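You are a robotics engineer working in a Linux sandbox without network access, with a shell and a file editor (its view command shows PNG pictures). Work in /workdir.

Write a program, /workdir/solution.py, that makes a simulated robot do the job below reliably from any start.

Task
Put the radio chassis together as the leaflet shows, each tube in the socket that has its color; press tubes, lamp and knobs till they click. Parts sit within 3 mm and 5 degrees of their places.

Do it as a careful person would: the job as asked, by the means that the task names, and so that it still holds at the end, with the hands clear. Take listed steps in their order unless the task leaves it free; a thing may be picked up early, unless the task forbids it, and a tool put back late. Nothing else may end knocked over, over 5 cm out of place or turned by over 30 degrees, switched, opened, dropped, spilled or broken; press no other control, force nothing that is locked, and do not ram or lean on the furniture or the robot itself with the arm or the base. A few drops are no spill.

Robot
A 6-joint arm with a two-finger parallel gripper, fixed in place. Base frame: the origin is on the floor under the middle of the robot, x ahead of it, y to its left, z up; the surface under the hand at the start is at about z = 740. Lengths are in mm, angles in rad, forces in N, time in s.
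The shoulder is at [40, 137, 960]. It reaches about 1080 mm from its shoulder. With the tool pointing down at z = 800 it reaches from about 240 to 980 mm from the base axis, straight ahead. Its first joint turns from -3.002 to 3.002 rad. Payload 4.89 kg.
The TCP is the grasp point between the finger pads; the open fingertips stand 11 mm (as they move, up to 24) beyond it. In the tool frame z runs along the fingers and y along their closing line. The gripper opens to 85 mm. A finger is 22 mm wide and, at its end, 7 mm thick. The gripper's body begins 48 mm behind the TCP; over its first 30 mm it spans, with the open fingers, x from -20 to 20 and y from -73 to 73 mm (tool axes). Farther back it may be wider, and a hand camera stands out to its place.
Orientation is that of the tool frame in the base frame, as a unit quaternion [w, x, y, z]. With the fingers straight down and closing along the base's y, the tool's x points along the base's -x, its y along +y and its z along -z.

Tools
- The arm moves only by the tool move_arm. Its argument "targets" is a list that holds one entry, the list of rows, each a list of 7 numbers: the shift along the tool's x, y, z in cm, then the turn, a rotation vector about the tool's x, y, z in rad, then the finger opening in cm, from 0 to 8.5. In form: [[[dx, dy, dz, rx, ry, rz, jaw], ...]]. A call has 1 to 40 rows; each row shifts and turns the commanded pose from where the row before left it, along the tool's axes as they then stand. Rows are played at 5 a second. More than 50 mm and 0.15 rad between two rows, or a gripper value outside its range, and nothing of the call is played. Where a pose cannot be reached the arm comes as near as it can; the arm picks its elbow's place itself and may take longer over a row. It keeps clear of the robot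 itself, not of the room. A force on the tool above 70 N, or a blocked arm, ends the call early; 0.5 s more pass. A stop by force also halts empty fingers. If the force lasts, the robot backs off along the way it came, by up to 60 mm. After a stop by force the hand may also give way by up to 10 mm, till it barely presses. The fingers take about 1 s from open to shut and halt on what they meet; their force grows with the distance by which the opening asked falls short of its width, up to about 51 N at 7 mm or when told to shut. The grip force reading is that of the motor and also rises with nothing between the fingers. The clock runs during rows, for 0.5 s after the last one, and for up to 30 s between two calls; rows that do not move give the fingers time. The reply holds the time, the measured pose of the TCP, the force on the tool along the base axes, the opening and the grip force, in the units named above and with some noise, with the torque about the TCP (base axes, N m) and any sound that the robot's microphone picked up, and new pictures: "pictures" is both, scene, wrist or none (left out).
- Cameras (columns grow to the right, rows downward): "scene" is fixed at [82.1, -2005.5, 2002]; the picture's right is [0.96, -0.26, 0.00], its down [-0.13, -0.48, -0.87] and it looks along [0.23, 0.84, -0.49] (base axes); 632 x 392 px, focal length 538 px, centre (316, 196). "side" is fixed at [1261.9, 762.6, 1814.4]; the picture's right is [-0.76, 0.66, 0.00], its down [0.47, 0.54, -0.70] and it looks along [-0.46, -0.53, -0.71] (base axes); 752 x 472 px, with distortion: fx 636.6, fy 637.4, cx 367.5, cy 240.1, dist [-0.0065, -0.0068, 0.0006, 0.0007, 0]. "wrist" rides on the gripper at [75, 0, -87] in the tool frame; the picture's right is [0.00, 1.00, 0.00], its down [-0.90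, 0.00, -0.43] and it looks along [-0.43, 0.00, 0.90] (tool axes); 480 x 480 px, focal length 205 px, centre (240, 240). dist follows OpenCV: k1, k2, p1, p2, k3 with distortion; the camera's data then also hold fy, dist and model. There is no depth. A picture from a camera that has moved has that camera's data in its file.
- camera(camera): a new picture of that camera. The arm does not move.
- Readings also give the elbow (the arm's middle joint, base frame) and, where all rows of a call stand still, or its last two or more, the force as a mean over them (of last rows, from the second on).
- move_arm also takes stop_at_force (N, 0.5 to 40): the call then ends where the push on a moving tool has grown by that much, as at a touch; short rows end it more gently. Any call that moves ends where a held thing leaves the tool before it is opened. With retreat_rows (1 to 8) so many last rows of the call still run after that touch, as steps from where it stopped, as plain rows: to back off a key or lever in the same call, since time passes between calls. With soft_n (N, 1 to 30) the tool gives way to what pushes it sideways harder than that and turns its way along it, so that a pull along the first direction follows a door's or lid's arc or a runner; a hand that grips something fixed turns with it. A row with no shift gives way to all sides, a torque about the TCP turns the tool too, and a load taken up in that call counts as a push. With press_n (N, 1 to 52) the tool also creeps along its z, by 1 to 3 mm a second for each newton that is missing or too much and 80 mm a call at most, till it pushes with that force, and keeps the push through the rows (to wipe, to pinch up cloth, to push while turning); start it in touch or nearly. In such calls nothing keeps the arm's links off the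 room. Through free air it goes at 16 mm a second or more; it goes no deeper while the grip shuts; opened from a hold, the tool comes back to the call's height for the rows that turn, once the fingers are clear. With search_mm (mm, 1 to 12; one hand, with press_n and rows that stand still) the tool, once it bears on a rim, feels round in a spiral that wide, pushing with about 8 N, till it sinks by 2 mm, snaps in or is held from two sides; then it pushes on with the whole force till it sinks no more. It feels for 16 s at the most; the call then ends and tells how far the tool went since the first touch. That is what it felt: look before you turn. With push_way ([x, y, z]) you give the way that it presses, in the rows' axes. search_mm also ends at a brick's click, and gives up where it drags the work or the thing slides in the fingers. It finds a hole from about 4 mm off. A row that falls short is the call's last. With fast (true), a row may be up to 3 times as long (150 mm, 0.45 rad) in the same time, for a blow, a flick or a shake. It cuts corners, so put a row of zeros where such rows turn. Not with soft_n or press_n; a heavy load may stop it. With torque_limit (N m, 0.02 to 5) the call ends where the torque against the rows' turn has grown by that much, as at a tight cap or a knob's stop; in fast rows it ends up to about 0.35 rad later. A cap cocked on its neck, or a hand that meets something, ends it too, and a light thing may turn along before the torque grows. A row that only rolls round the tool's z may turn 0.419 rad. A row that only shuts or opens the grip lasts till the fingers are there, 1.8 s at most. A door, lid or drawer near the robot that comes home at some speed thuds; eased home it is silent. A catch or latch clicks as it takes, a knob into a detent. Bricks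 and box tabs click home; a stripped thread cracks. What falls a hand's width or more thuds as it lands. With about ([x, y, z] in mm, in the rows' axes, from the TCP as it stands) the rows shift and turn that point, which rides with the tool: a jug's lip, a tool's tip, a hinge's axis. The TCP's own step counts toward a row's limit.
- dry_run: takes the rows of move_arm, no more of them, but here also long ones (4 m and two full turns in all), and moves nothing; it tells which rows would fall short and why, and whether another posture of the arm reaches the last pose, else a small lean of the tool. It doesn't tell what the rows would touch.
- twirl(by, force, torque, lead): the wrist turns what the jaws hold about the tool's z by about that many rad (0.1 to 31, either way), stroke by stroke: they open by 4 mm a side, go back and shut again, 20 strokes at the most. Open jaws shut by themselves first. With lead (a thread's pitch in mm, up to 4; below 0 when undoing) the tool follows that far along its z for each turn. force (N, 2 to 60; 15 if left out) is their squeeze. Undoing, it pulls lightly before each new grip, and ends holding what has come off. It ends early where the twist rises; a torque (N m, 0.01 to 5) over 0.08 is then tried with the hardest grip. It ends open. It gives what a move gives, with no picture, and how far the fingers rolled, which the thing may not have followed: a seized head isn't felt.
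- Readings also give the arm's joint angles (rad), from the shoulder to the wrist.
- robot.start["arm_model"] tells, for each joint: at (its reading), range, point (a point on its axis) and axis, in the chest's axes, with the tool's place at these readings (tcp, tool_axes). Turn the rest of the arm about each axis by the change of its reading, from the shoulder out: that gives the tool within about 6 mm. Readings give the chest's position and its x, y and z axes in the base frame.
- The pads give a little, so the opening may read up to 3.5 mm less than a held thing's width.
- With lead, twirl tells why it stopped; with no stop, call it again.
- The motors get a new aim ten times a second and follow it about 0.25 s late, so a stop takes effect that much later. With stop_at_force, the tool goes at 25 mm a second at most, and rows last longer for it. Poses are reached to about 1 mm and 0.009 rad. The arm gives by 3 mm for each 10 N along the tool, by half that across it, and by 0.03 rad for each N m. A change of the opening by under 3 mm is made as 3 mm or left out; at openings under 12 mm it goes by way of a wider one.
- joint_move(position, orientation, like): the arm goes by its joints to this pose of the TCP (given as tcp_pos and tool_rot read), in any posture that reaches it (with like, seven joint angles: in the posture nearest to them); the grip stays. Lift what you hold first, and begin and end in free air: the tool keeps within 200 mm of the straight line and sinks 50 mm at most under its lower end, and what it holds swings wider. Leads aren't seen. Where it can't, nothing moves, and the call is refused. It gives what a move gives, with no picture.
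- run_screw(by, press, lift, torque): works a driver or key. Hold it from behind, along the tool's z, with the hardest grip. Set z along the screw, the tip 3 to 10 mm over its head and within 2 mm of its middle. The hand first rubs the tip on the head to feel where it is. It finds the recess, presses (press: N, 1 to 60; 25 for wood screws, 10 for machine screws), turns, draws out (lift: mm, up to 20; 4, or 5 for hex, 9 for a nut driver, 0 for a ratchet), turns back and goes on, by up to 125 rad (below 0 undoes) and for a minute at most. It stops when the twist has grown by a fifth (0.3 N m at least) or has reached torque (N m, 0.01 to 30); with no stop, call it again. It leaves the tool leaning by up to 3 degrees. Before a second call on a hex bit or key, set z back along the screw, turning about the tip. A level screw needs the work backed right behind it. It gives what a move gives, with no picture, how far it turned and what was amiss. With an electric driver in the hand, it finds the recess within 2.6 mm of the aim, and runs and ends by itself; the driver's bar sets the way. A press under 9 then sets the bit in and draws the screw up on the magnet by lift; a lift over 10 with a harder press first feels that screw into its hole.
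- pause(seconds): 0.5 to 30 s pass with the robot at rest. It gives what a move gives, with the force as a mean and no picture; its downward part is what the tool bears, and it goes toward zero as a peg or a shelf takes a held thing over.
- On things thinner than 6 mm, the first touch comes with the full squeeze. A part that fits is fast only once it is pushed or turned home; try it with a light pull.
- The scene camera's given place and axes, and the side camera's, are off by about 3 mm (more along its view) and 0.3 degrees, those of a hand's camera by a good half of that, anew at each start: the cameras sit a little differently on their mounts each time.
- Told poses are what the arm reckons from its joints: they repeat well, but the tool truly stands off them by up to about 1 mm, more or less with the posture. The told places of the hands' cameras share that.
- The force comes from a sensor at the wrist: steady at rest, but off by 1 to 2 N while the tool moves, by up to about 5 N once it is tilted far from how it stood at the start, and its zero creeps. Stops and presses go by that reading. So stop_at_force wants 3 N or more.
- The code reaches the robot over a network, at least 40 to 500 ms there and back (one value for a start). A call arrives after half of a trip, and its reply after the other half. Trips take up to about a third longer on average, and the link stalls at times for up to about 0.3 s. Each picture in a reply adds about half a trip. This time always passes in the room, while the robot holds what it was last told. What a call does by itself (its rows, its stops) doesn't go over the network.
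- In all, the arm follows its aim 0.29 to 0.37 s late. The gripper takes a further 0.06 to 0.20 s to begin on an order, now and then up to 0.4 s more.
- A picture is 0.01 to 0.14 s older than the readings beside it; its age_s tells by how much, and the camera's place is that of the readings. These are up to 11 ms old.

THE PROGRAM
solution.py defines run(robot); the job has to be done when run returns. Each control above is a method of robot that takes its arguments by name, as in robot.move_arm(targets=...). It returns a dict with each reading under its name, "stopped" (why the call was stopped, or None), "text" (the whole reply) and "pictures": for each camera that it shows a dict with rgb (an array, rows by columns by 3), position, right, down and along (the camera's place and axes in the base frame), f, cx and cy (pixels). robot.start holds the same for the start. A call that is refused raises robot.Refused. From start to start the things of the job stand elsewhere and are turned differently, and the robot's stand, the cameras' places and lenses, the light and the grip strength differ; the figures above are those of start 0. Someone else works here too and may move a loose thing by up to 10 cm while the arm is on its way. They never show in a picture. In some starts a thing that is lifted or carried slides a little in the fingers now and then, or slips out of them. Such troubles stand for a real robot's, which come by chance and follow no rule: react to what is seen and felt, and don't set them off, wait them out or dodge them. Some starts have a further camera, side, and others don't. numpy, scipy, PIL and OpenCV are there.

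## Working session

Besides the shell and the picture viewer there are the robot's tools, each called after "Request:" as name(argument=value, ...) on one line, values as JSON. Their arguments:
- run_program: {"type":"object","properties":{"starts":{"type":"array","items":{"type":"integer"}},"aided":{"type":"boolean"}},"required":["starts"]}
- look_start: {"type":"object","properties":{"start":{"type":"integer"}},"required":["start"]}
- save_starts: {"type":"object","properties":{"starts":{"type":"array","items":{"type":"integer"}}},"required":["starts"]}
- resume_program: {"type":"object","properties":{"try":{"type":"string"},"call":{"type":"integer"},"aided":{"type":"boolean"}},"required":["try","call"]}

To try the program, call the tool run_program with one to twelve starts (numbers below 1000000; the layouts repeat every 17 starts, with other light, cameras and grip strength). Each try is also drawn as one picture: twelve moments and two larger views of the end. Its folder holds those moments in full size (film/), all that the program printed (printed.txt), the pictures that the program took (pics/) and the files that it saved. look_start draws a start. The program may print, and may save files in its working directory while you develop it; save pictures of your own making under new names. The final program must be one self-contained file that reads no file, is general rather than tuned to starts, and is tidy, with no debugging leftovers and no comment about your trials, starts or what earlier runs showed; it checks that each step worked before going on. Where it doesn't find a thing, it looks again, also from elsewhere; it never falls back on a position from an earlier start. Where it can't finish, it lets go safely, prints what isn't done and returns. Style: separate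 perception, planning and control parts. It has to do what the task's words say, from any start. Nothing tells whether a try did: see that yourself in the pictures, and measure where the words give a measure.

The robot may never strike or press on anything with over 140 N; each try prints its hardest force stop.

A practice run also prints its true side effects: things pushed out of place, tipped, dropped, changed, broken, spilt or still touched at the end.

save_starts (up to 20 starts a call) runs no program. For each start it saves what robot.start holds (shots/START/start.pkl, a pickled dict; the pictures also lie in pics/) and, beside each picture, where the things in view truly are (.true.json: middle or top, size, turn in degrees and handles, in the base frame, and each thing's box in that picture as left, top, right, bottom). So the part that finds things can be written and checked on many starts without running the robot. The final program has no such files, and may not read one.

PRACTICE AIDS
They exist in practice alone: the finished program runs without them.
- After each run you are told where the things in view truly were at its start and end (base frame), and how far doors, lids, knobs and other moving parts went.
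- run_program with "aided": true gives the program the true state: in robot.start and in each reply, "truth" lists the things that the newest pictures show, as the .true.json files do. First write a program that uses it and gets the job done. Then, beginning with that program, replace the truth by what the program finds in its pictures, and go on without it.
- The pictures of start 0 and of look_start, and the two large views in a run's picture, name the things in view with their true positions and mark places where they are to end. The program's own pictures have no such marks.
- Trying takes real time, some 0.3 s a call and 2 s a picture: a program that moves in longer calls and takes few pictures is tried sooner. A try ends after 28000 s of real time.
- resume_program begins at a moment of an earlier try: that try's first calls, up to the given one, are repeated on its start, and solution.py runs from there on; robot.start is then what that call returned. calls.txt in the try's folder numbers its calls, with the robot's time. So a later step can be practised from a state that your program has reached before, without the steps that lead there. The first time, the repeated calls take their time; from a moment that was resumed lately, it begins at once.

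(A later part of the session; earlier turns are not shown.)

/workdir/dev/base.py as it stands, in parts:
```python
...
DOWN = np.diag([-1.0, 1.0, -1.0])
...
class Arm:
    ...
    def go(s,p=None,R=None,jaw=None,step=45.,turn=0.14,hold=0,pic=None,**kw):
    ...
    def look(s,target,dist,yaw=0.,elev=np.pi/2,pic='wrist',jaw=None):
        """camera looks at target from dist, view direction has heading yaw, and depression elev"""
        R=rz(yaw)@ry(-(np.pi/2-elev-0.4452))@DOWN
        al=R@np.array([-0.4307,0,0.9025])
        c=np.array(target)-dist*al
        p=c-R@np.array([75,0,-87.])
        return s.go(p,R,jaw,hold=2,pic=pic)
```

Request:
run_program(starts=[0], aided=true)

```text
start 0: the program ran to its end; ended at 27 s after 12 calls; force stops 0; side effects: none; picture: runs/002_start0/film.png
truly, at the start (base frame, mm): radio chassis middle [784.0, -60.0, 785.0], turned -89.0 degrees; tube shield middle [494.0, 317.0, 773.0], turned -180.0 degrees; coil can middle [506.0, -276.0, 776.0], turned 109.0 degrees; tube shield middle [513.0, 120.0, 773.0], turned -142.0 degrees; coil can middle [714.0, -463.0, 776.0], turned -73.0 degrees; filter capacitor middle [615.0, 157.0, 779.0], turned -90.0 degrees; radio speaker middle [686.0, -297.0, 788.0], turned -90.0 degrees; dial plate middle [610.0, -355.0, 760.0], turned -90.0 degrees; gold radio tube middle [778.0, 164.0, 755.0], turned 134.0 degrees; red radio tube middle [574.0, 245.0, 760.0], turned 25.0 degrees; green radio tube middle [685.0, 157.0, 779.0], turned -90.0 degrees; white radio tube middle [685.0, 235.0, 789.0], turned -90.0 degrees; black radio tube middle [615.0, 313.0, 791.0], turned -90.0 degrees; dial lamp middle [546.0, 194.0, 753.0], turned 0.0 degrees; small radio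 knob middle [614.0, -478.0, 753.0], turned -114.0 degrees; large tuning knob middle [552.0, -269.0, 755.0], turned -179.0 degrees
truly, at the end (base frame, mm): radio chassis middle [784.0, -60.0, 785.0], turned -89.0 degrees; tube shield middle [494.0, 317.0, 773.0], turned -180.0 degrees; coil can middle [506.0, -276.0, 776.0], turned 109.0 degrees; tube shield middle [513.0, 120.0, 773.0], turned -142.0 degrees; coil can middle [714.0, -463.0, 776.0], turned -73.0 degrees; filter capacitor middle [615.0, 157.0, 779.0], turned -90.0 degrees; radio speaker middle [686.0, -297.0, 788.0], turned -90.0 degrees; dial plate middle [610.0, -355.0, 760.0], turned -90.0 degrees; gold radio tube middle [778.0, 164.0, 755.0], turned 134.0 degrees; red radio tube middle [574.0, 245.0, 760.0], turned 25.0 degrees; green radio tube middle [685.0, 157.0, 779.0], turned -90.0 degrees; white radio tube middle [685.0, 235.0, 789.0], turned -90.0 degrees; black radio tube middle [615.0, 313.0, 791.0], turned -90.0 degrees; dial lamp middle [546.0, 194.0, 753.0], turned 0.0 degrees; small radio knob middle [614.0, -478.0, 753.0], turned -114.0 degrees; large tuning knob middle [552.0, -269.0, 755.0], turned -179.0 degrees
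0, 164.0, 755.0], 'size': [29.0, 29.0, 78.0], 'yaw': 134.0, 'tilt': 88, 'foot_top_z': [732.0, 777.0]}, {'name': 'red radio tube', 'centre': [574.0, 245.0, 760.0], 'size': [29.0, 29.0, 78.0], 'yaw': 25.0, 'tilt': 88, 'foot_top_z': [742.0, 779.0]}, {'name': 'green radio tube', 'centre': [685.0, 157.0, 779.0], 'size': [27.0, 27.0, 66.0], 'yaw': -90.0, 'tilt': 0, 'foot_top_z': [746.0, 812.0]}, {'name': 'white radio tube', 'centre': [685.0, 235.0, 789.0], 'size': [35.0, 35.0, 86.0], 'yaw': -90.0, 'tilt': 0, 'foot_top_z': [746.0, 832.0]}, {'name': 'black radio tube', 'centre': [615.0, 313.0, 791.0], 'size': [38.0, 38.0, 90.0], 'yaw': -90.0, 'tilt': 0, 'foot_top_z': [746.0, 836.0]}, {'name': 'dial lamp', 'centre': [546.0, 194.0, 753.0], 'size': [14.0, 14.0, 30.0], 'yaw': 0.0, 'tilt': 90, 'foot_top_z': [744.0, 761.0]}, {'name': 'small radio knob', 'centre': [614.0, -478.0, 753.0], 'size': [25.0, 25.0, 18.0], 'yaw': -114.0, 'tilt': 20, 'foot_top_z': [739.0, 767.0]}, {'name': 'large tuning knob', 'centre': [552.0, -269.0, 755.0], 'size': [32.0, 32.0, 18.0], 'yaw': -179.0, 'tilt': 0, 'foot_top_z': [746.0, 764.0]}]
t: 3.1
tcp_pos: [814.7, -59.9, 999.3]
tool_rot: [-0.22, 0.0, 0.976, -0.001]
contact_force: [0.3, 0.1, -0.1]
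mean force: [-0.16, 0.03, 0.82]
moment: [0.0, 0.05, -0.03]
gripper_width: 85.1
gripper_force: 0.0
joint angles: [-0.225, 1.159, 0.0, 0.073, 0.799, 1.669, -0.204]
elbow: [440.9, -80.1, 1129.9]
joints allow a turn about the tool's z of: [3.142, -2.793]
chest position: [0.2, 0.0, 960.0]
chest axes: [[1.0, 0.0, 0.0], [0.0, 1.0, 0.0], [0.0, 0.0, 1.0]]
t: 4.9
tcp_pos: [814.3, -59.8, 889.1]
tool_rot: [-0.221, 0.0, 0.975, -0.001]
contact_force: [0.4, 0.0, -0.3]
mean force: [0.77, -0.06, -0.93]
moment: [0.01, 0.05, 0.01]
gripper_width: 85.1
gripper_force: 0.0
joint angles: [-0.225, 1.047, 0.0, 0.581, 1.194, 1.669, -0.204]
elbow: [419.9, -75.9, 1173.1]
joints allow a turn about the tool's z of: [3.142, -2.793]
chest position: [0.2, 0.0, 960.0]
chest axes: [[1.0, 0.0, 0.0], [0.0, 1.0, 0.0], [0.0, 0.0, 1.0]]
t: 26.8
tcp_pos: [917.6, -59.4, 1011.4]
tool_rot: [0.255, 0.001, 0.967, 0.001]
contact_force: [-1.2, 0.3, -0.2]
mean force: [-0.47, 0.23, 0.4]
moment: [-0.03, -0.15, -0.02]
gripper_width: 85.1
gripper_force: 0.0
joint angles: [-0.262, 0.679, 0.0, 1.196, 2.374, 1.442, -0.227]
elbow: [319.1, -61.9, 1290.8]
joints allow a turn about the tool's z of: [3.142, -2.793]
chest position: [0.2, 0.0, 960.0]
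chest axes: [[1.0, 0.0, 0.0], [0.0, 1.0, 0.0], [0.0, 0.0, 1.0]]
```

```bash
cd /workdir; ls -R runs/002_start0 | head -60; cat runs/002_start0/calls.txt; python3 -c "
from PIL import Image
import glob
f=sorted(glob.glob('runs/002_start0/pics/*wrist.png'));print(f)
Image.open(f[-1]).resize((1440,1440),Image.LANCZOS).save('v.png')
"
```

```text
runs/002_start0:
calls.txt
film
film.png
pics
printed.txt
shots.pkl
solution.py

runs/002_start0/film:
00_0s.png
01_0s.png
02_7s.png
03_7s.png
04_13s.png
05_13s.png
06_19s.png
07_19s.png
08_25s.png
09_25s.png
10_27s.png
11_27s.png

runs/002_start0/pics:
000_scene.json
000_scene.png
000_side.json
000_side.png
000_wrist.json
000_wrist.png
001_wrist.json
001_wrist.png
002_wrist.json
002_wrist.png
003_wrist.json
003_wrist.png
005_wrist.json
005_wrist.png
006_wrist.json
006_wrist.png
007_wrist.json
007_wrist.png
009_wrist.json
009_wrist.png
010_wrist.json
010_wrist.png
012_wrist.json
012_wrist.png
013_wrist.json
013_wrist.png
016_wrist.json
016_wrist.png
1 3.1 s move_arm
2 4.9 s move_arm
3 6.8 s move_arm
4 8.8 s move_arm
5 11.4 s move_arm
6 13.2 s move_arm
7 15.0 s move_arm
8 18.8 s move_arm
9 20.6 s move_arm
10 22.4 s move_arm
11 24.8 s move_arm
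12 26.8 s move_arm
['runs/002_start0/pics/000_wrist.png', 'runs/002_start0/pics/001_wrist.png', 'runs/002_start0/pics/002_wrist.png', 'runs/002_start0/pics/003_wrist.png', 'runs/002_start0/pics/005_wrist.png', 'runs/002_start0/pics/006_wrist.png', 'runs/002_start0/pics/007_wrist.png', 'runs/002_start0/pics/009_wrist.png', 'runs/002_start0/pics/010_wrist.png', 'runs/002_start0/pics/012_wrist.png', 'runs/002_start0/pics/013_wrist.png', 'runs/002_start0/pics/016_wrist.png']
```

View /workdir/v.png

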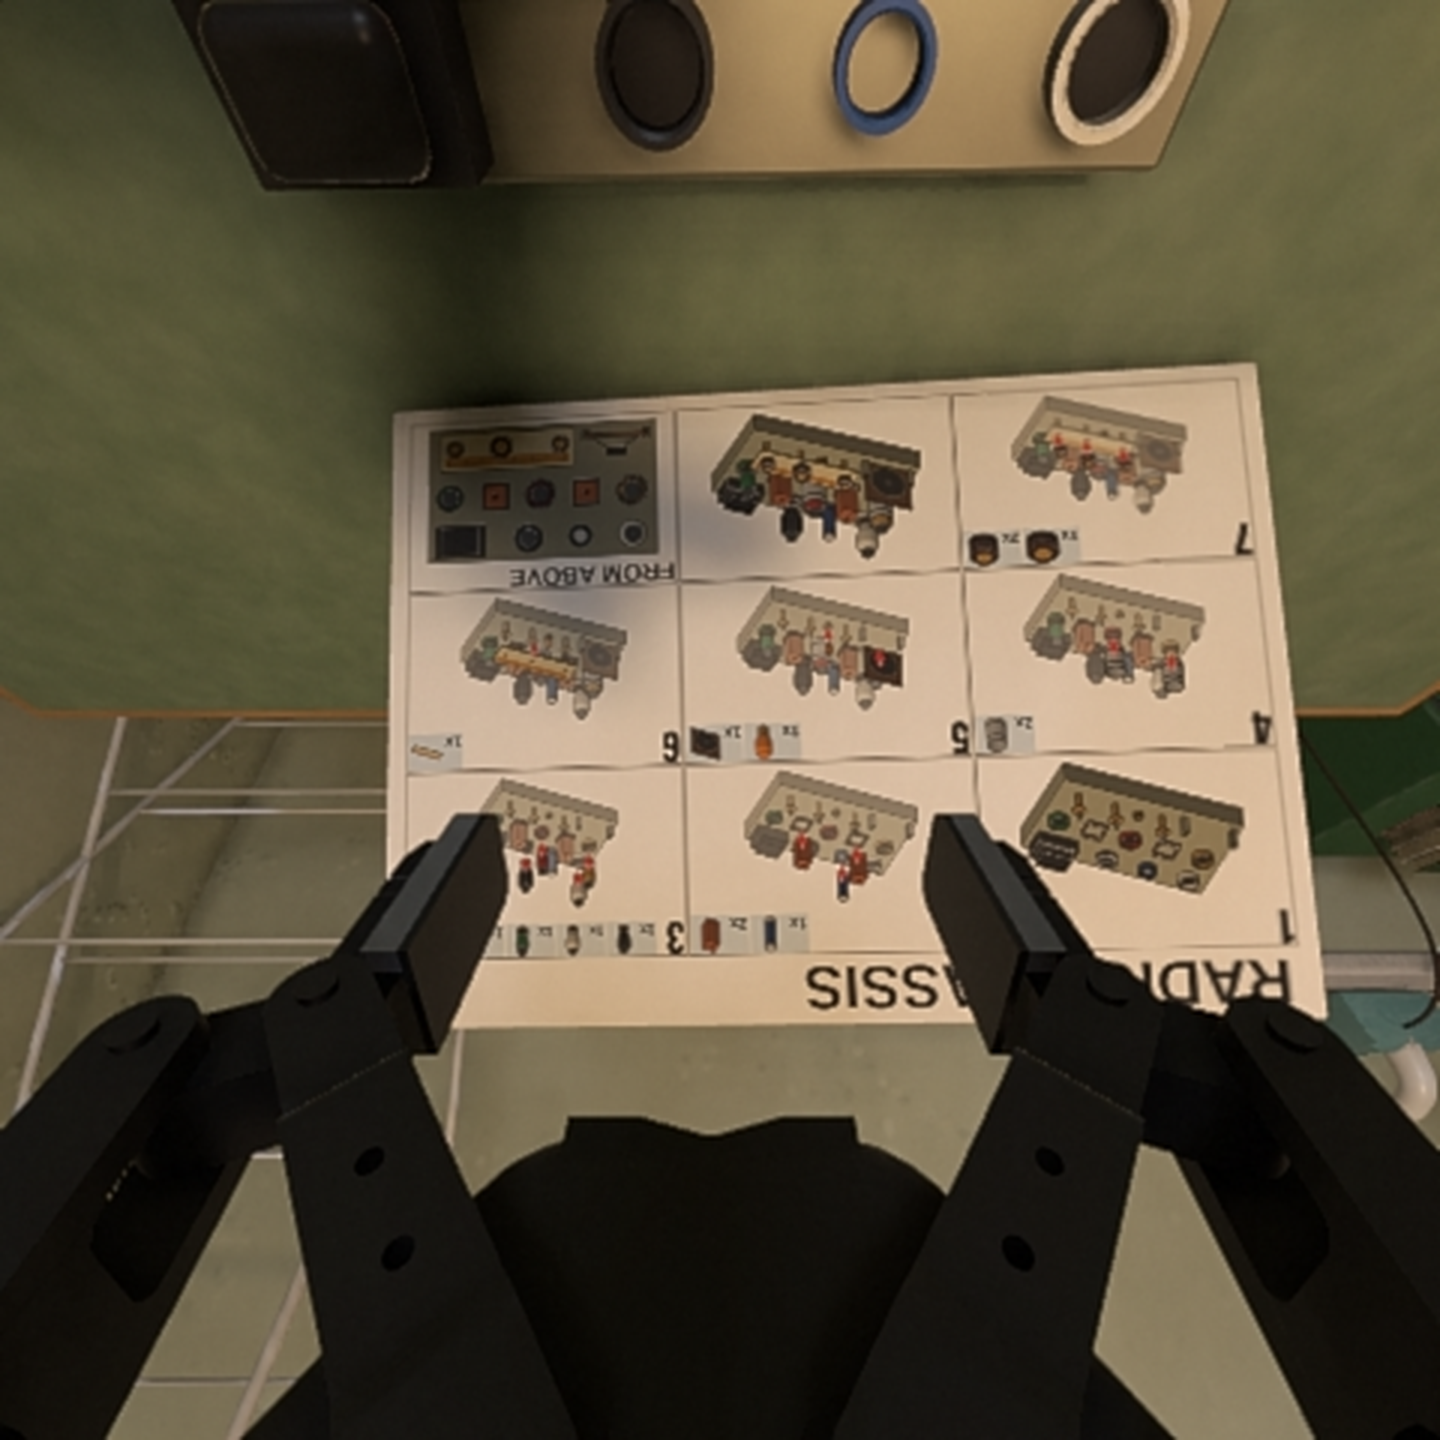

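View /workdir/runs/002_start0/film.png

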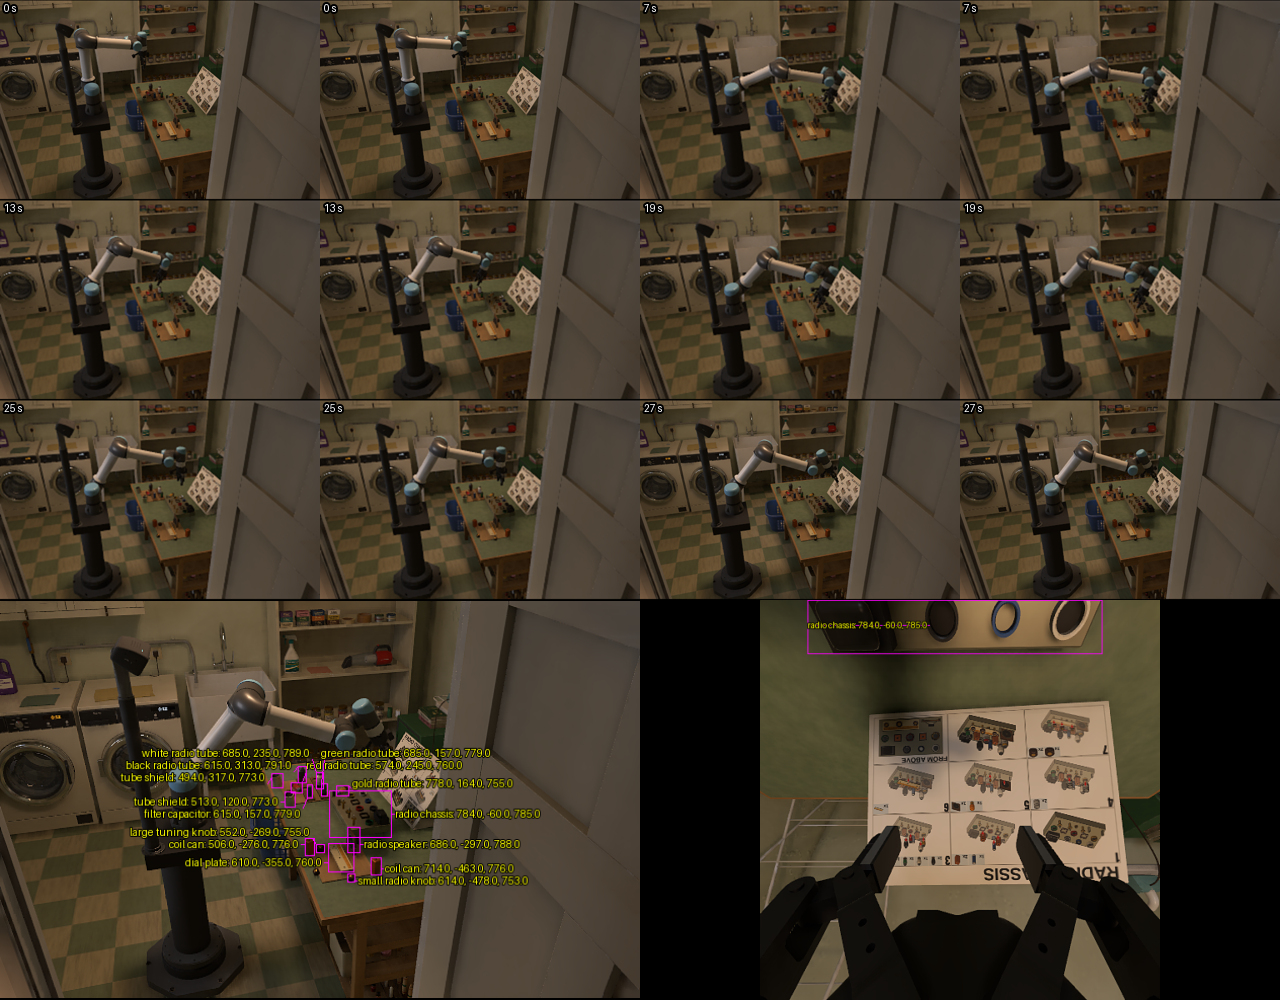

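```bash
cd /workdir; cat > dev/mont.py <<'E'
import sys
from PIL import Image
# usage: mont.py out scale cols crop(l,t,r,b or -) files...
out,sc,cols,crop=sys.argv[1],float(sys.argv[2]),int(sys.argv[3]),sys.argv[4]
ims=[Image.open(f).convert('RGB') for f in sys.argv[5:]]
if crop!='-': ims=[i.crop(tuple(map(int,crop.split(',')))) for i in ims]
ims=[i.resize((int(i.width*sc),int(i.height*sc)),Image.BICUBIC) for i in ims]
w=max(i.width for i in ims);h=max(i.height for i in ims)
W=Image.new('RGB',(w*cols,h*((len(ims)+cols-1)//cols)))
for j,i in enumerate(ims): W.paste(i,((j%cols)*w,(j//cols)*h))
W.save(out)
E
P=runs/002_start0/pics; python3 dev/mont.py v.png 3.2 1 0,100,480,360 $P/002_wrist.png; python3 dev/mont.py v2.png 3 1 0,90,480,350 $P/007_wrist.png $P/012_wrist.png
```

```text
(no output)
```

View /workdir/v.png

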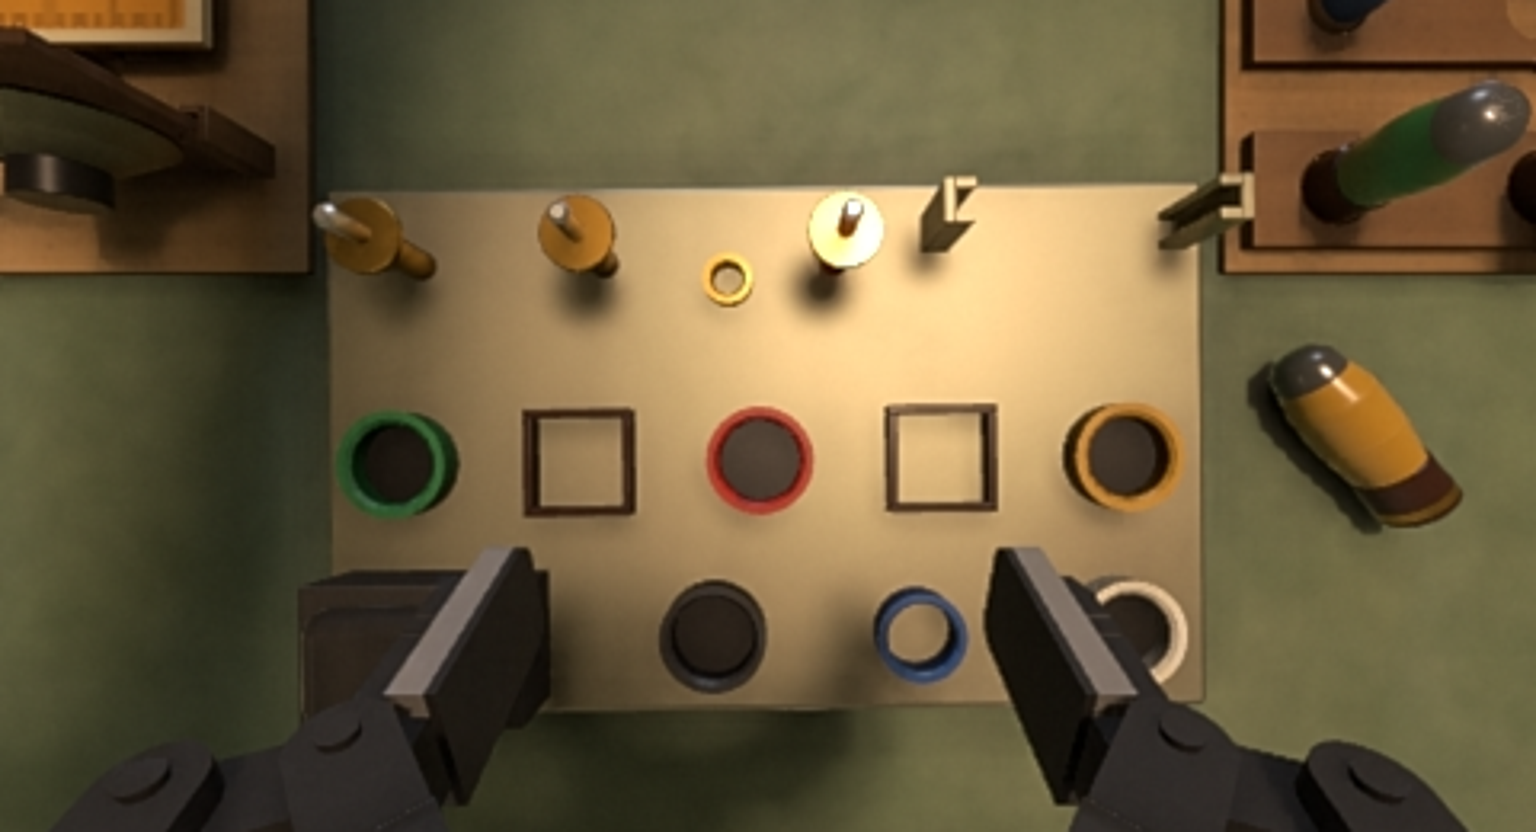

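View /workdir/v2.png

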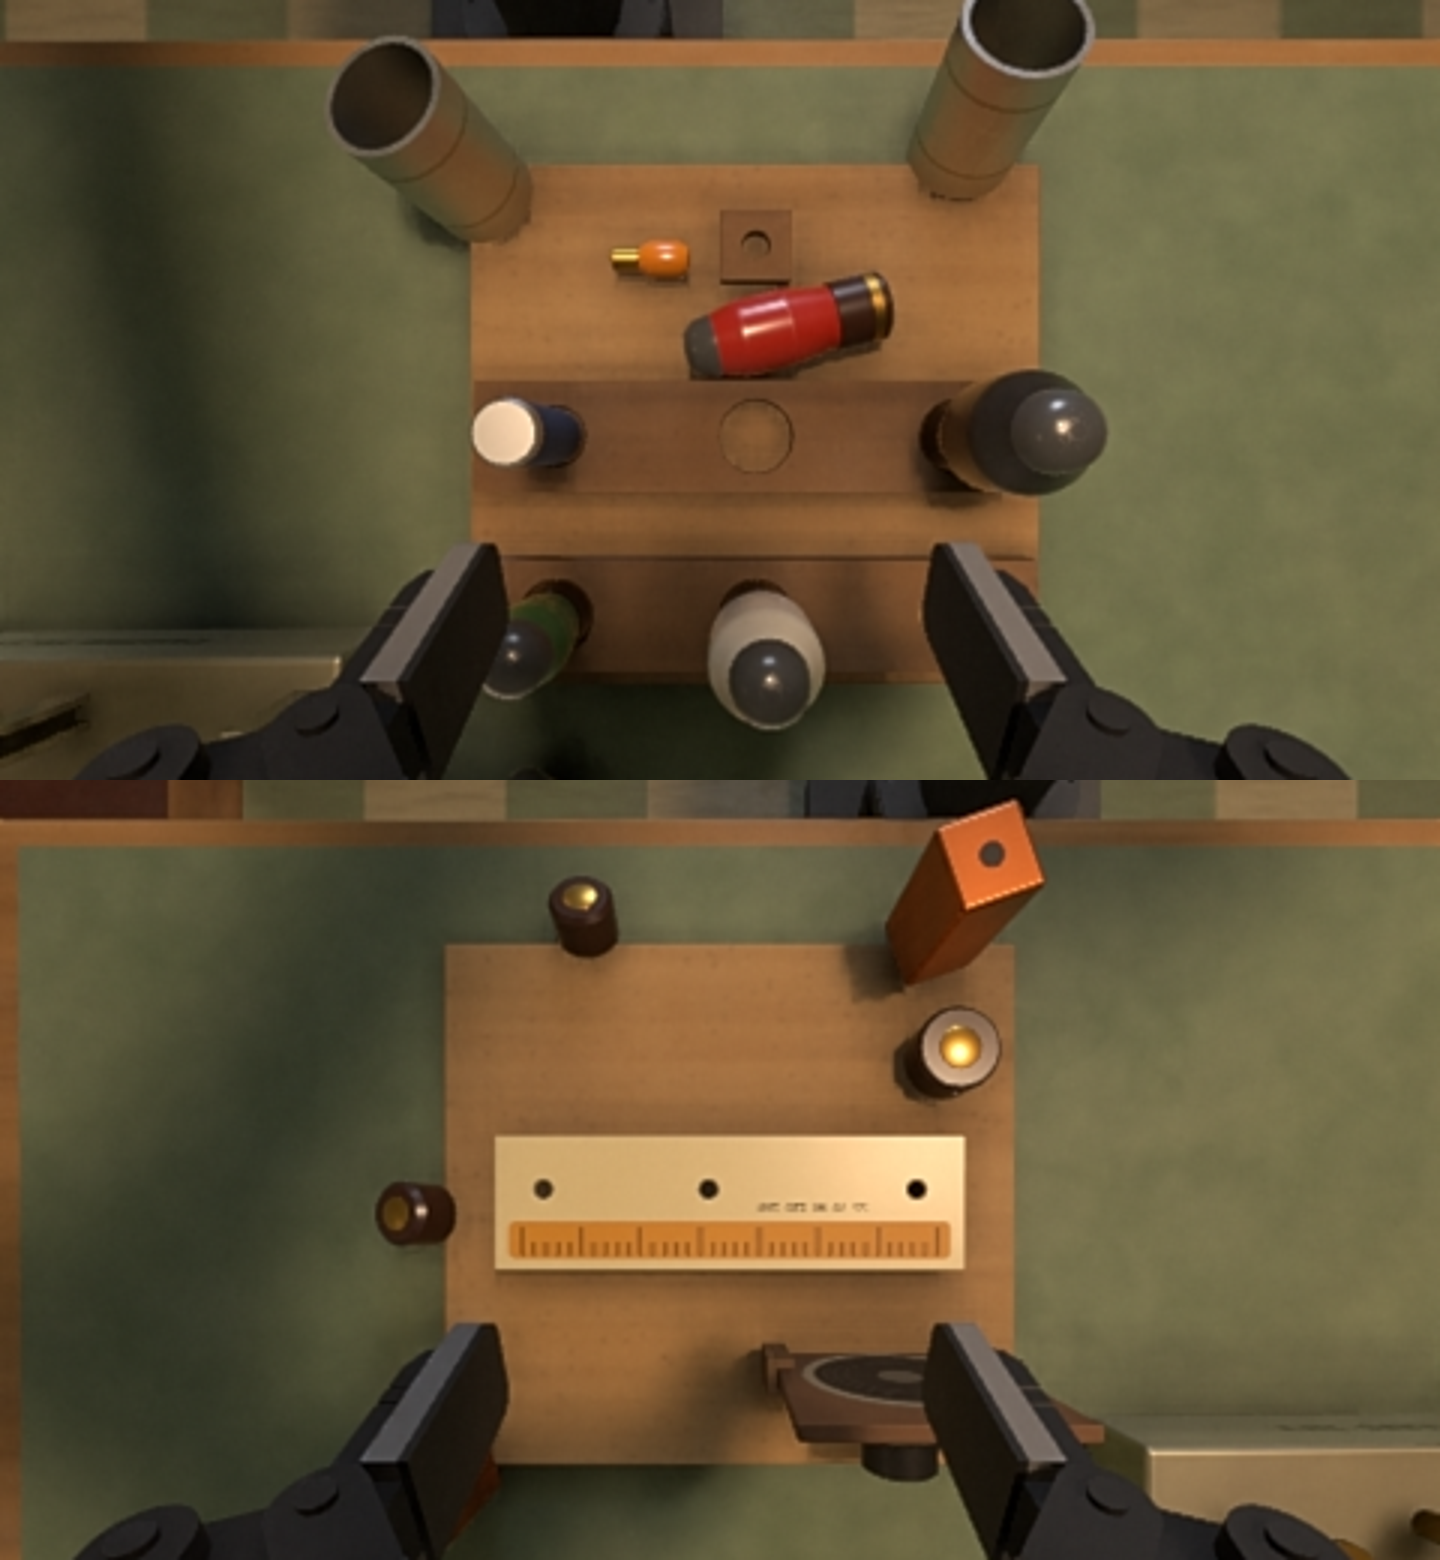

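```bash
cd /workdir; python3 -c "
import pickle,numpy as np
from scipy.spatial.transform import Rotation as Rot
for s in range(17):
    d=pickle.load(open(f'shots/{s}/start.pkl','rb'))
    m=d['arm_model']; w=d['pictures']['wrist']; q=d['tool_rot']; R=Rot.from_quat([q[1],q[2],q[3],q[0]]).as_matrix()
    print(s,m['point'][0],np.round(m['at'],2),np.round(R.T@(w['position']-d['tcp_pos']),1),np.round(R.T@w['along'],3),w['f'],w['cx'],w['cy'])
"
cat dev/base.py > solution.py; cat >> solution.py <<'E'
def run(robot):
    a=Arm(robot)
    r=a.go([780,-60,1000],DOWN)
    r=a.look([1080,-60,860],330,elev=np.radians(35))
    for y in (50,-50,-150):
        for h in (0,1,2):
            r=a.look([1010+45*h,y,790+70*h],185,elev=np.radians(35)+(0.35 if h==0 else 0)); 
    r=a.go([780,-60,1000],DOWN)
    pickle.dump(a.shots,open('shots.pkl','wb'))
E
python3 - <<'E'
import pickle,numpy as np,json
sh=pickle.load(open('/workdir/runs/002_start0/shots.pkl','rb'))
w=sh[-1]['pictures']['wrist']
def ray(w,u,v): return w['along']+w['right']*(u-w['cx'])/w['f']+w['down']*(v-w['cy'])/w['f']
for u,v in [(394/3,412/3),(1256/3,363/3)]:
    d=ray(w,u,v); print(w['position']+d*(742-w['position'][2])/d[2])
s=json.load(open('/workdir/shots/0/pics/000_side.json'))
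for k in ('position','right','down','along'): s[k]=np.array(s[k])
def tri(a,pa,b,pb):
    A=np.zeros((3,3));B=np.zeros(3)
    for c,p in((a,pa),(b,pb)):
        d=ray(c,*p);d/=np.linalg.norm(d);M=np.eye(3)-np.outer(d,d);A+=M;B+=M@c['position']
    return np.linalg.solve(A,B)
print(tri(w,(1327/3,1018/3),s,(207,470)),tri(w,(385/3,1030/3),s,(73,232)))
E
```

```text
0 [60.0, 0.0, 0.0] [0.14 0.01 0.   1.76 1.76 1.57 0.14] [ 74.7  -0.6 -87.2] [-0.431 -0.     0.902] 205.1 240.0 240.0
1 [60.0, 0.0, 0.0] [0.23 0.05 0.   1.89 1.94 1.57 0.23] [ 75.6  -0.6 -87.6] [-0.43   0.     0.903] 205.1 240.0 240.0
2 [60.0, 0.0, 0.0] [0.03 0.04 0.   1.89 1.93 1.57 0.03] [ 75.5   0.6 -87.3] [-0.431 -0.001  0.902] 205.1 240.0 240.0
3 [60.0, 0.0, 0.0] [-0.42  0.01  0.    1.9   1.91  1.57 -0.42] [ 74.2   0.4 -87.6] [-0.43  -0.001  0.903] 205.1 240.0 240.0
4 [60.0, 0.0, 0.0] [-0.88  0.    0.    1.94  1.94  1.57 -0.88] [ 74.9  -0.6 -87.5] [-0.432  0.     0.902] 205.1 240.0 240.0
5 [60.0, 0.0, 0.0] [-0.09  0.01  0.    1.81  1.81  1.57 -0.09] [ 74.3  -0.2 -87.3] [-0.43   0.     0.903] 205.1 240.0 240.0
6 [60.0, 0.0, 0.0] [-1.03 -0.07  0.    1.83  1.76  1.57 -1.03] [ 74.9  -0.6 -87.2] [-0.43  -0.001  0.903] 205.1 240.0 240.0
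7 [60.0, 0.0, 0.0] [0.36 0.08 0.   1.78 1.86 1.57 0.36] [ 75.4  -0.6 -87.5] [-0.432 -0.     0.902] 205.1 240.0 240.0
8 [60.0, 0.0, 0.0] [0.19 0.1  0.   1.73 1.83 1.57 0.19] [ 74.4   0.  -87.5] [-0.431 -0.     0.902] 205.1 240.0 240.0
9 [60.0, 0.0, 0.0] [-0.88  0.16  0.    1.57  1.73  1.57 -0.88] [ 74.3   0.7 -87.5] [-0.431 -0.001  0.902] 205.1 240.0 240.0
10 [60.0, 0.0, 0.0] [-0.76 -0.23  0.    2.06  1.84  1.57 -0.76] [ 74.9  -0.6 -87.3] [-0.432  0.     0.902] 205.1 240.0 240.0
11 [60.0, 0.0, 0.0] [0.35 0.14 0.   1.77 1.91 1.57 0.35] [ 74.7  -1.  -87.6] [-0.43  -0.     0.903] 205.1 240.0 240.0
12 [60.0, 0.0, 0.0] [0.01 0.03 0.   1.65 1.68 1.57 0.01] [ 74.9   1.  -87.4] [-0.431  0.001  0.902] 205.1 240.0 240.0
13 [60.0, 0.0, 0.0] [0.58 0.14 0.   1.62 1.76 1.57 0.58] [ 74.7  -0.7 -87.6] [-0.43   0.     0.903] 205.1 240.0 240.0
14 [60.0, 0.0, 0.0] [0.45 0.12 0.   1.74 1.86 1.57 0.45] [ 75.5   0.9 -87.4] [-0.431  0.     0.903] 205.1 240.0 240.0
15 [60.0, 0.0, 0.0] [-0.02  0.21  0.    1.66  1.87  1.57 -0.02] [ 75.5  -0.9 -87.6] [-0.429  0.     0.903] 205.1 240.0 240.0
16 [60.0, 0.0, 0.0] [-0.76  0.14  0.    1.67  1.82  1.57 -0.76] [ 74.4   0.3 -87.4] [-0.43  -0.     0.903] 205.1 240.0 240.0
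[ 976.3764513  -225.52047184  742.        ]
[953.44901392 197.42874366 742.        ]
[1188.04002016  309.17750566  981.34414865] [1125.60833771 -213.75365721 1003.04318282]
```

```bash
cd /workdir; cat dev/base.py > solution.py; cat >> solution.py <<'E'
def run(robot):
    a=Arm(robot)
    r=a.go([780,-60,1000],DOWN)
    r=a.look([1080,-60,860],330,elev=np.radians(35))
    for y in (130,-10,-150):
        for h in ((2,1,0) if y!=-10 else (0,1,2)):
            r=a.look([997+53*h-0.05*y,y,785+70*h],160,elev=np.radians(45)+(0.15 if h==0 else 0)); 
    r=a.go([780,-60,1000],DOWN)
    # chassis from many sides
    c=np.array([784,-60,790.])
    for yaw,el,d,off in [(0,50,230,(0,80)),(0,50,230,(0,-80)),(0,35,230,(-40,-60)),(0,35,230,(-40,60)),(60,50,240,(0,60)),(90,50,240,(0,-60)),(90,50,240,(0,60)),(120,55,240,(0,0)),(0,64,260,(0,0)),(-60,50,240,(0,-60)),(-90,50,240,(0,60)),(-90,50,240,(0,-60)),(-120,55,240,(0,0))]:
        r=a.look(c+[off[0],off[1],0],d,np.radians(yaw),np.radians(el))
    r=a.go([700,-60,1000],DOWN)
    for off in [(-60,90),(-60,0),(-60,-90),(0,-90),(0,0),(0,90),(60,90),(60,0),(60,-90)]:
        r=a.look(c+[off[0],off[1],0],165,0,np.radians(70))
    r=a.go([700,-60,1000],DOWN)
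    pickle.dump(a.shots,open('shots.pkl','wb'))
E
```

```text
(no output)
```

Request:
run_program(starts=[0])

```text
start 0: the program ran to its end; ended at 71 s after 36 calls; force stops 0; side effects: none; picture: runs/003_start0/film.png
truly, at the start (base frame, mm): radio chassis middle [784.0, -60.0, 785.0], turned -89.0 degrees; tube shield middle [494.0, 317.0, 773.0], turned -180.0 degrees; coil can middle [506.0, -276.0, 776.0], turned 109.0 degrees; tube shield middle [513.0, 120.0, 773.0], turned -142.0 degrees; coil can middle [714.0, -463.0, 776.0], turned -73.0 degrees; filter capacitor middle [615.0, 157.0, 779.0], turned -90.0 degrees; radio speaker middle [686.0, -297.0, 788.0], turned -90.0 degrees; dial plate middle [610.0, -355.0, 760.0], turned -90.0 degrees; gold radio tube middle [778.0, 164.0, 755.0], turned 134.0 degrees; red radio tube middle [574.0, 245.0, 760.0], turned 25.0 degrees; green radio tube middle [685.0, 157.0, 779.0], turned -90.0 degrees; white radio tube middle [685.0, 235.0, 789.0], turned -90.0 degrees; black radio tube middle [615.0, 313.0, 791.0], turned -90.0 degrees; dial lamp middle [546.0, 194.0, 753.0], turned 0.0 degrees; small radio knob middle [614.0, -478.0, 753.0], turned -114.0 degrees; large tuning knob middle [552.0, -269.0, 755.0], turned -179.0 degrees
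truly, at the end (base frame, mm): radio chassis middle [798.0, -44.0, 785.0], turned -96.0 degrees; tube shield middle [494.0, 317.0, 773.0], turned -180.0 degrees; coil can middle [506.0, -276.0, 776.0], turned 109.0 degrees; tube shield middle [513.0, 120.0, 773.0], turned -142.0 degrees; coil can middle [714.0, -463.0, 776.0], turned -73.0 degrees; filter capacitor middle [615.0, 157.0, 779.0], turned -90.0 degrees; radio speaker middle [686.0, -297.0, 788.0], turned -90.0 degrees; dial plate middle [610.0, -355.0, 760.0], turned -90.0 degrees; gold radio tube middle [778.0, 164.0, 755.0], turned 134.0 degrees; red radio tube middle [574.0, 245.0, 760.0], turned 25.0 degrees; green radio tube middle [685.0, 157.0, 779.0], turned -90.0 degrees; white radio tube middle [685.0, 235.0, 789.0], turned -90.0 degrees; black radio tube middle [615.0, 313.0, 791.0], turned -90.0 degrees; dial lamp middle [546.0, 194.0, 753.0], turned 0.0 degrees; small radio knob middle [614.0, -478.0, 753.0], turned -114.0 degrees; large tuning knob middle [552.0, -269.0, 755.0], turned -179.0 degrees
```

```bash
cd /workdir; python3 - <<'E'
import pickle,numpy as np
from PIL import Image
sh=pickle.load(open('runs/003_start0/shots.pkl','rb'))
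for i,s in enumerate(sh):
    print(i,s['t'],s['tcp_pos'],s['contact_force'])
ims=[Image.fromarray(s['pictures']['wrist']['rgb']) for s in sh]
W=Image.new('RGB',(3*560,3*480))
order=[1,6,7,2,5,8,3,4,9]
for j,i in enumerate(order):
    im=ims[i].crop((100,110,380,350)).rotate(180).resize((560,480),Image.BICUBIC); W.paste(im,((j%3)*560,(j//3)*480))
W.save('v.png')
W=Image.new('RGB',(5*360,5*270))
for j,i in enumerate(range(10,len(ims))):
    im=ims[i].crop((0,0,480,360)).resize((360,270),Image.BICUBIC); W.paste(im,((j%5)*360,(j//5)*270))
W.save('v2.png')
E
```

```text
0 4.5 [918.0, -60.3, 1010.2] [-1.5, 0.0, -0.2]
1 6.4 [1038.7, 81.0, 988.0] [-0.5, 0.0, 0.2]
2 8.2 [989.4, 80.0, 916.1] [-0.6, 0.2, -0.3]
3 9.8 [948.4, 80.7, 845.3] [-0.6, -0.3, 0.4]
4 11.8 [955.0, -59.9, 845.5] [-0.5, 0.2, 0.1]
5 13.4 [996.3, -59.3, 916.0] [-1.1, 0.0, -0.4]
6 14.7 [1042.3, -59.4, 984.4] [-0.9, -0.5, -0.3]
7 15.7 [1041.7, -82.5, 984.6] [-0.7, 0.7, -0.3]
8 17.5 [992.3, -82.9, 911.5] [-0.5, 0.1, 0.2]
9 19.1 [952.5, -82.6, 840.7] [-0.5, 0.2, 0.2]
10 23.3 [679.8, 88.0, 883.7] [-0.4, -0.3, -0.3]
11 25.3 [680.3, -72.6, 883.7] [-0.7, 0.1, -0.2]
12 26.9 [614.2, -52.5, 862.3] [-1.1, 0.0, -0.2]
13 28.7 [614.5, 67.8, 862.0] [-1.2, 0.1, 0.2]
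14 31.5 [702.9, 15.9, 893.1] [-0.3, 0.2, -0.1]
15 33.5 [733.1, -112.6, 894.1] [-0.1, 0.4, -0.3]
16 35.3 [733.6, 7.9, 894.5] [0.2, -0.5, -0.4]
17 37.3 [757.7, -35.3, 900.5] [0.1, 0.2, -0.2]
18 41.5 [694.0, 7.5, 921.0] [0.0, -0.2, -0.8]
19 44.4 [703.2, -0.4, 892.4] [-0.8, -0.4, 0.0]
20 46.4 [733.5, 127.5, 894.2] [-0.4, -0.8, -0.3]
21 48.2 [733.3, 8.2, 894.6] [-0.5, -0.1, -0.4]
22 50.2 [757.9, 50.9, 900.2] [-0.3, -1.0, -0.1]
23 56.1 [686.9, 97.8, 833.9] [-0.5, -0.5, -0.2]
24 57.7 [686.8, 7.7, 834.5] [0.2, -0.1, -0.6]
25 59.3 [686.1, -82.1, 834.6] [0.4, -0.5, -0.7]
26 60.9 [746.8, -82.4, 837.7] [-0.3, -0.7, -0.4]
27 62.5 [746.8, 8.3, 837.7] [0.2, -0.6, -0.5]
28 64.2 [747.0, 98.3, 837.2] [-0.1, -1.1, -0.1]
29 65.8 [806.7, 97.7, 841.1] [-0.5, -0.6, -1.0]
30 67.4 [806.8, 7.7, 840.8] [0.0, 0.0, -0.1]
31 69.0 [806.3, -82.4, 841.1] [-0.1, 0.3, -0.5]
```

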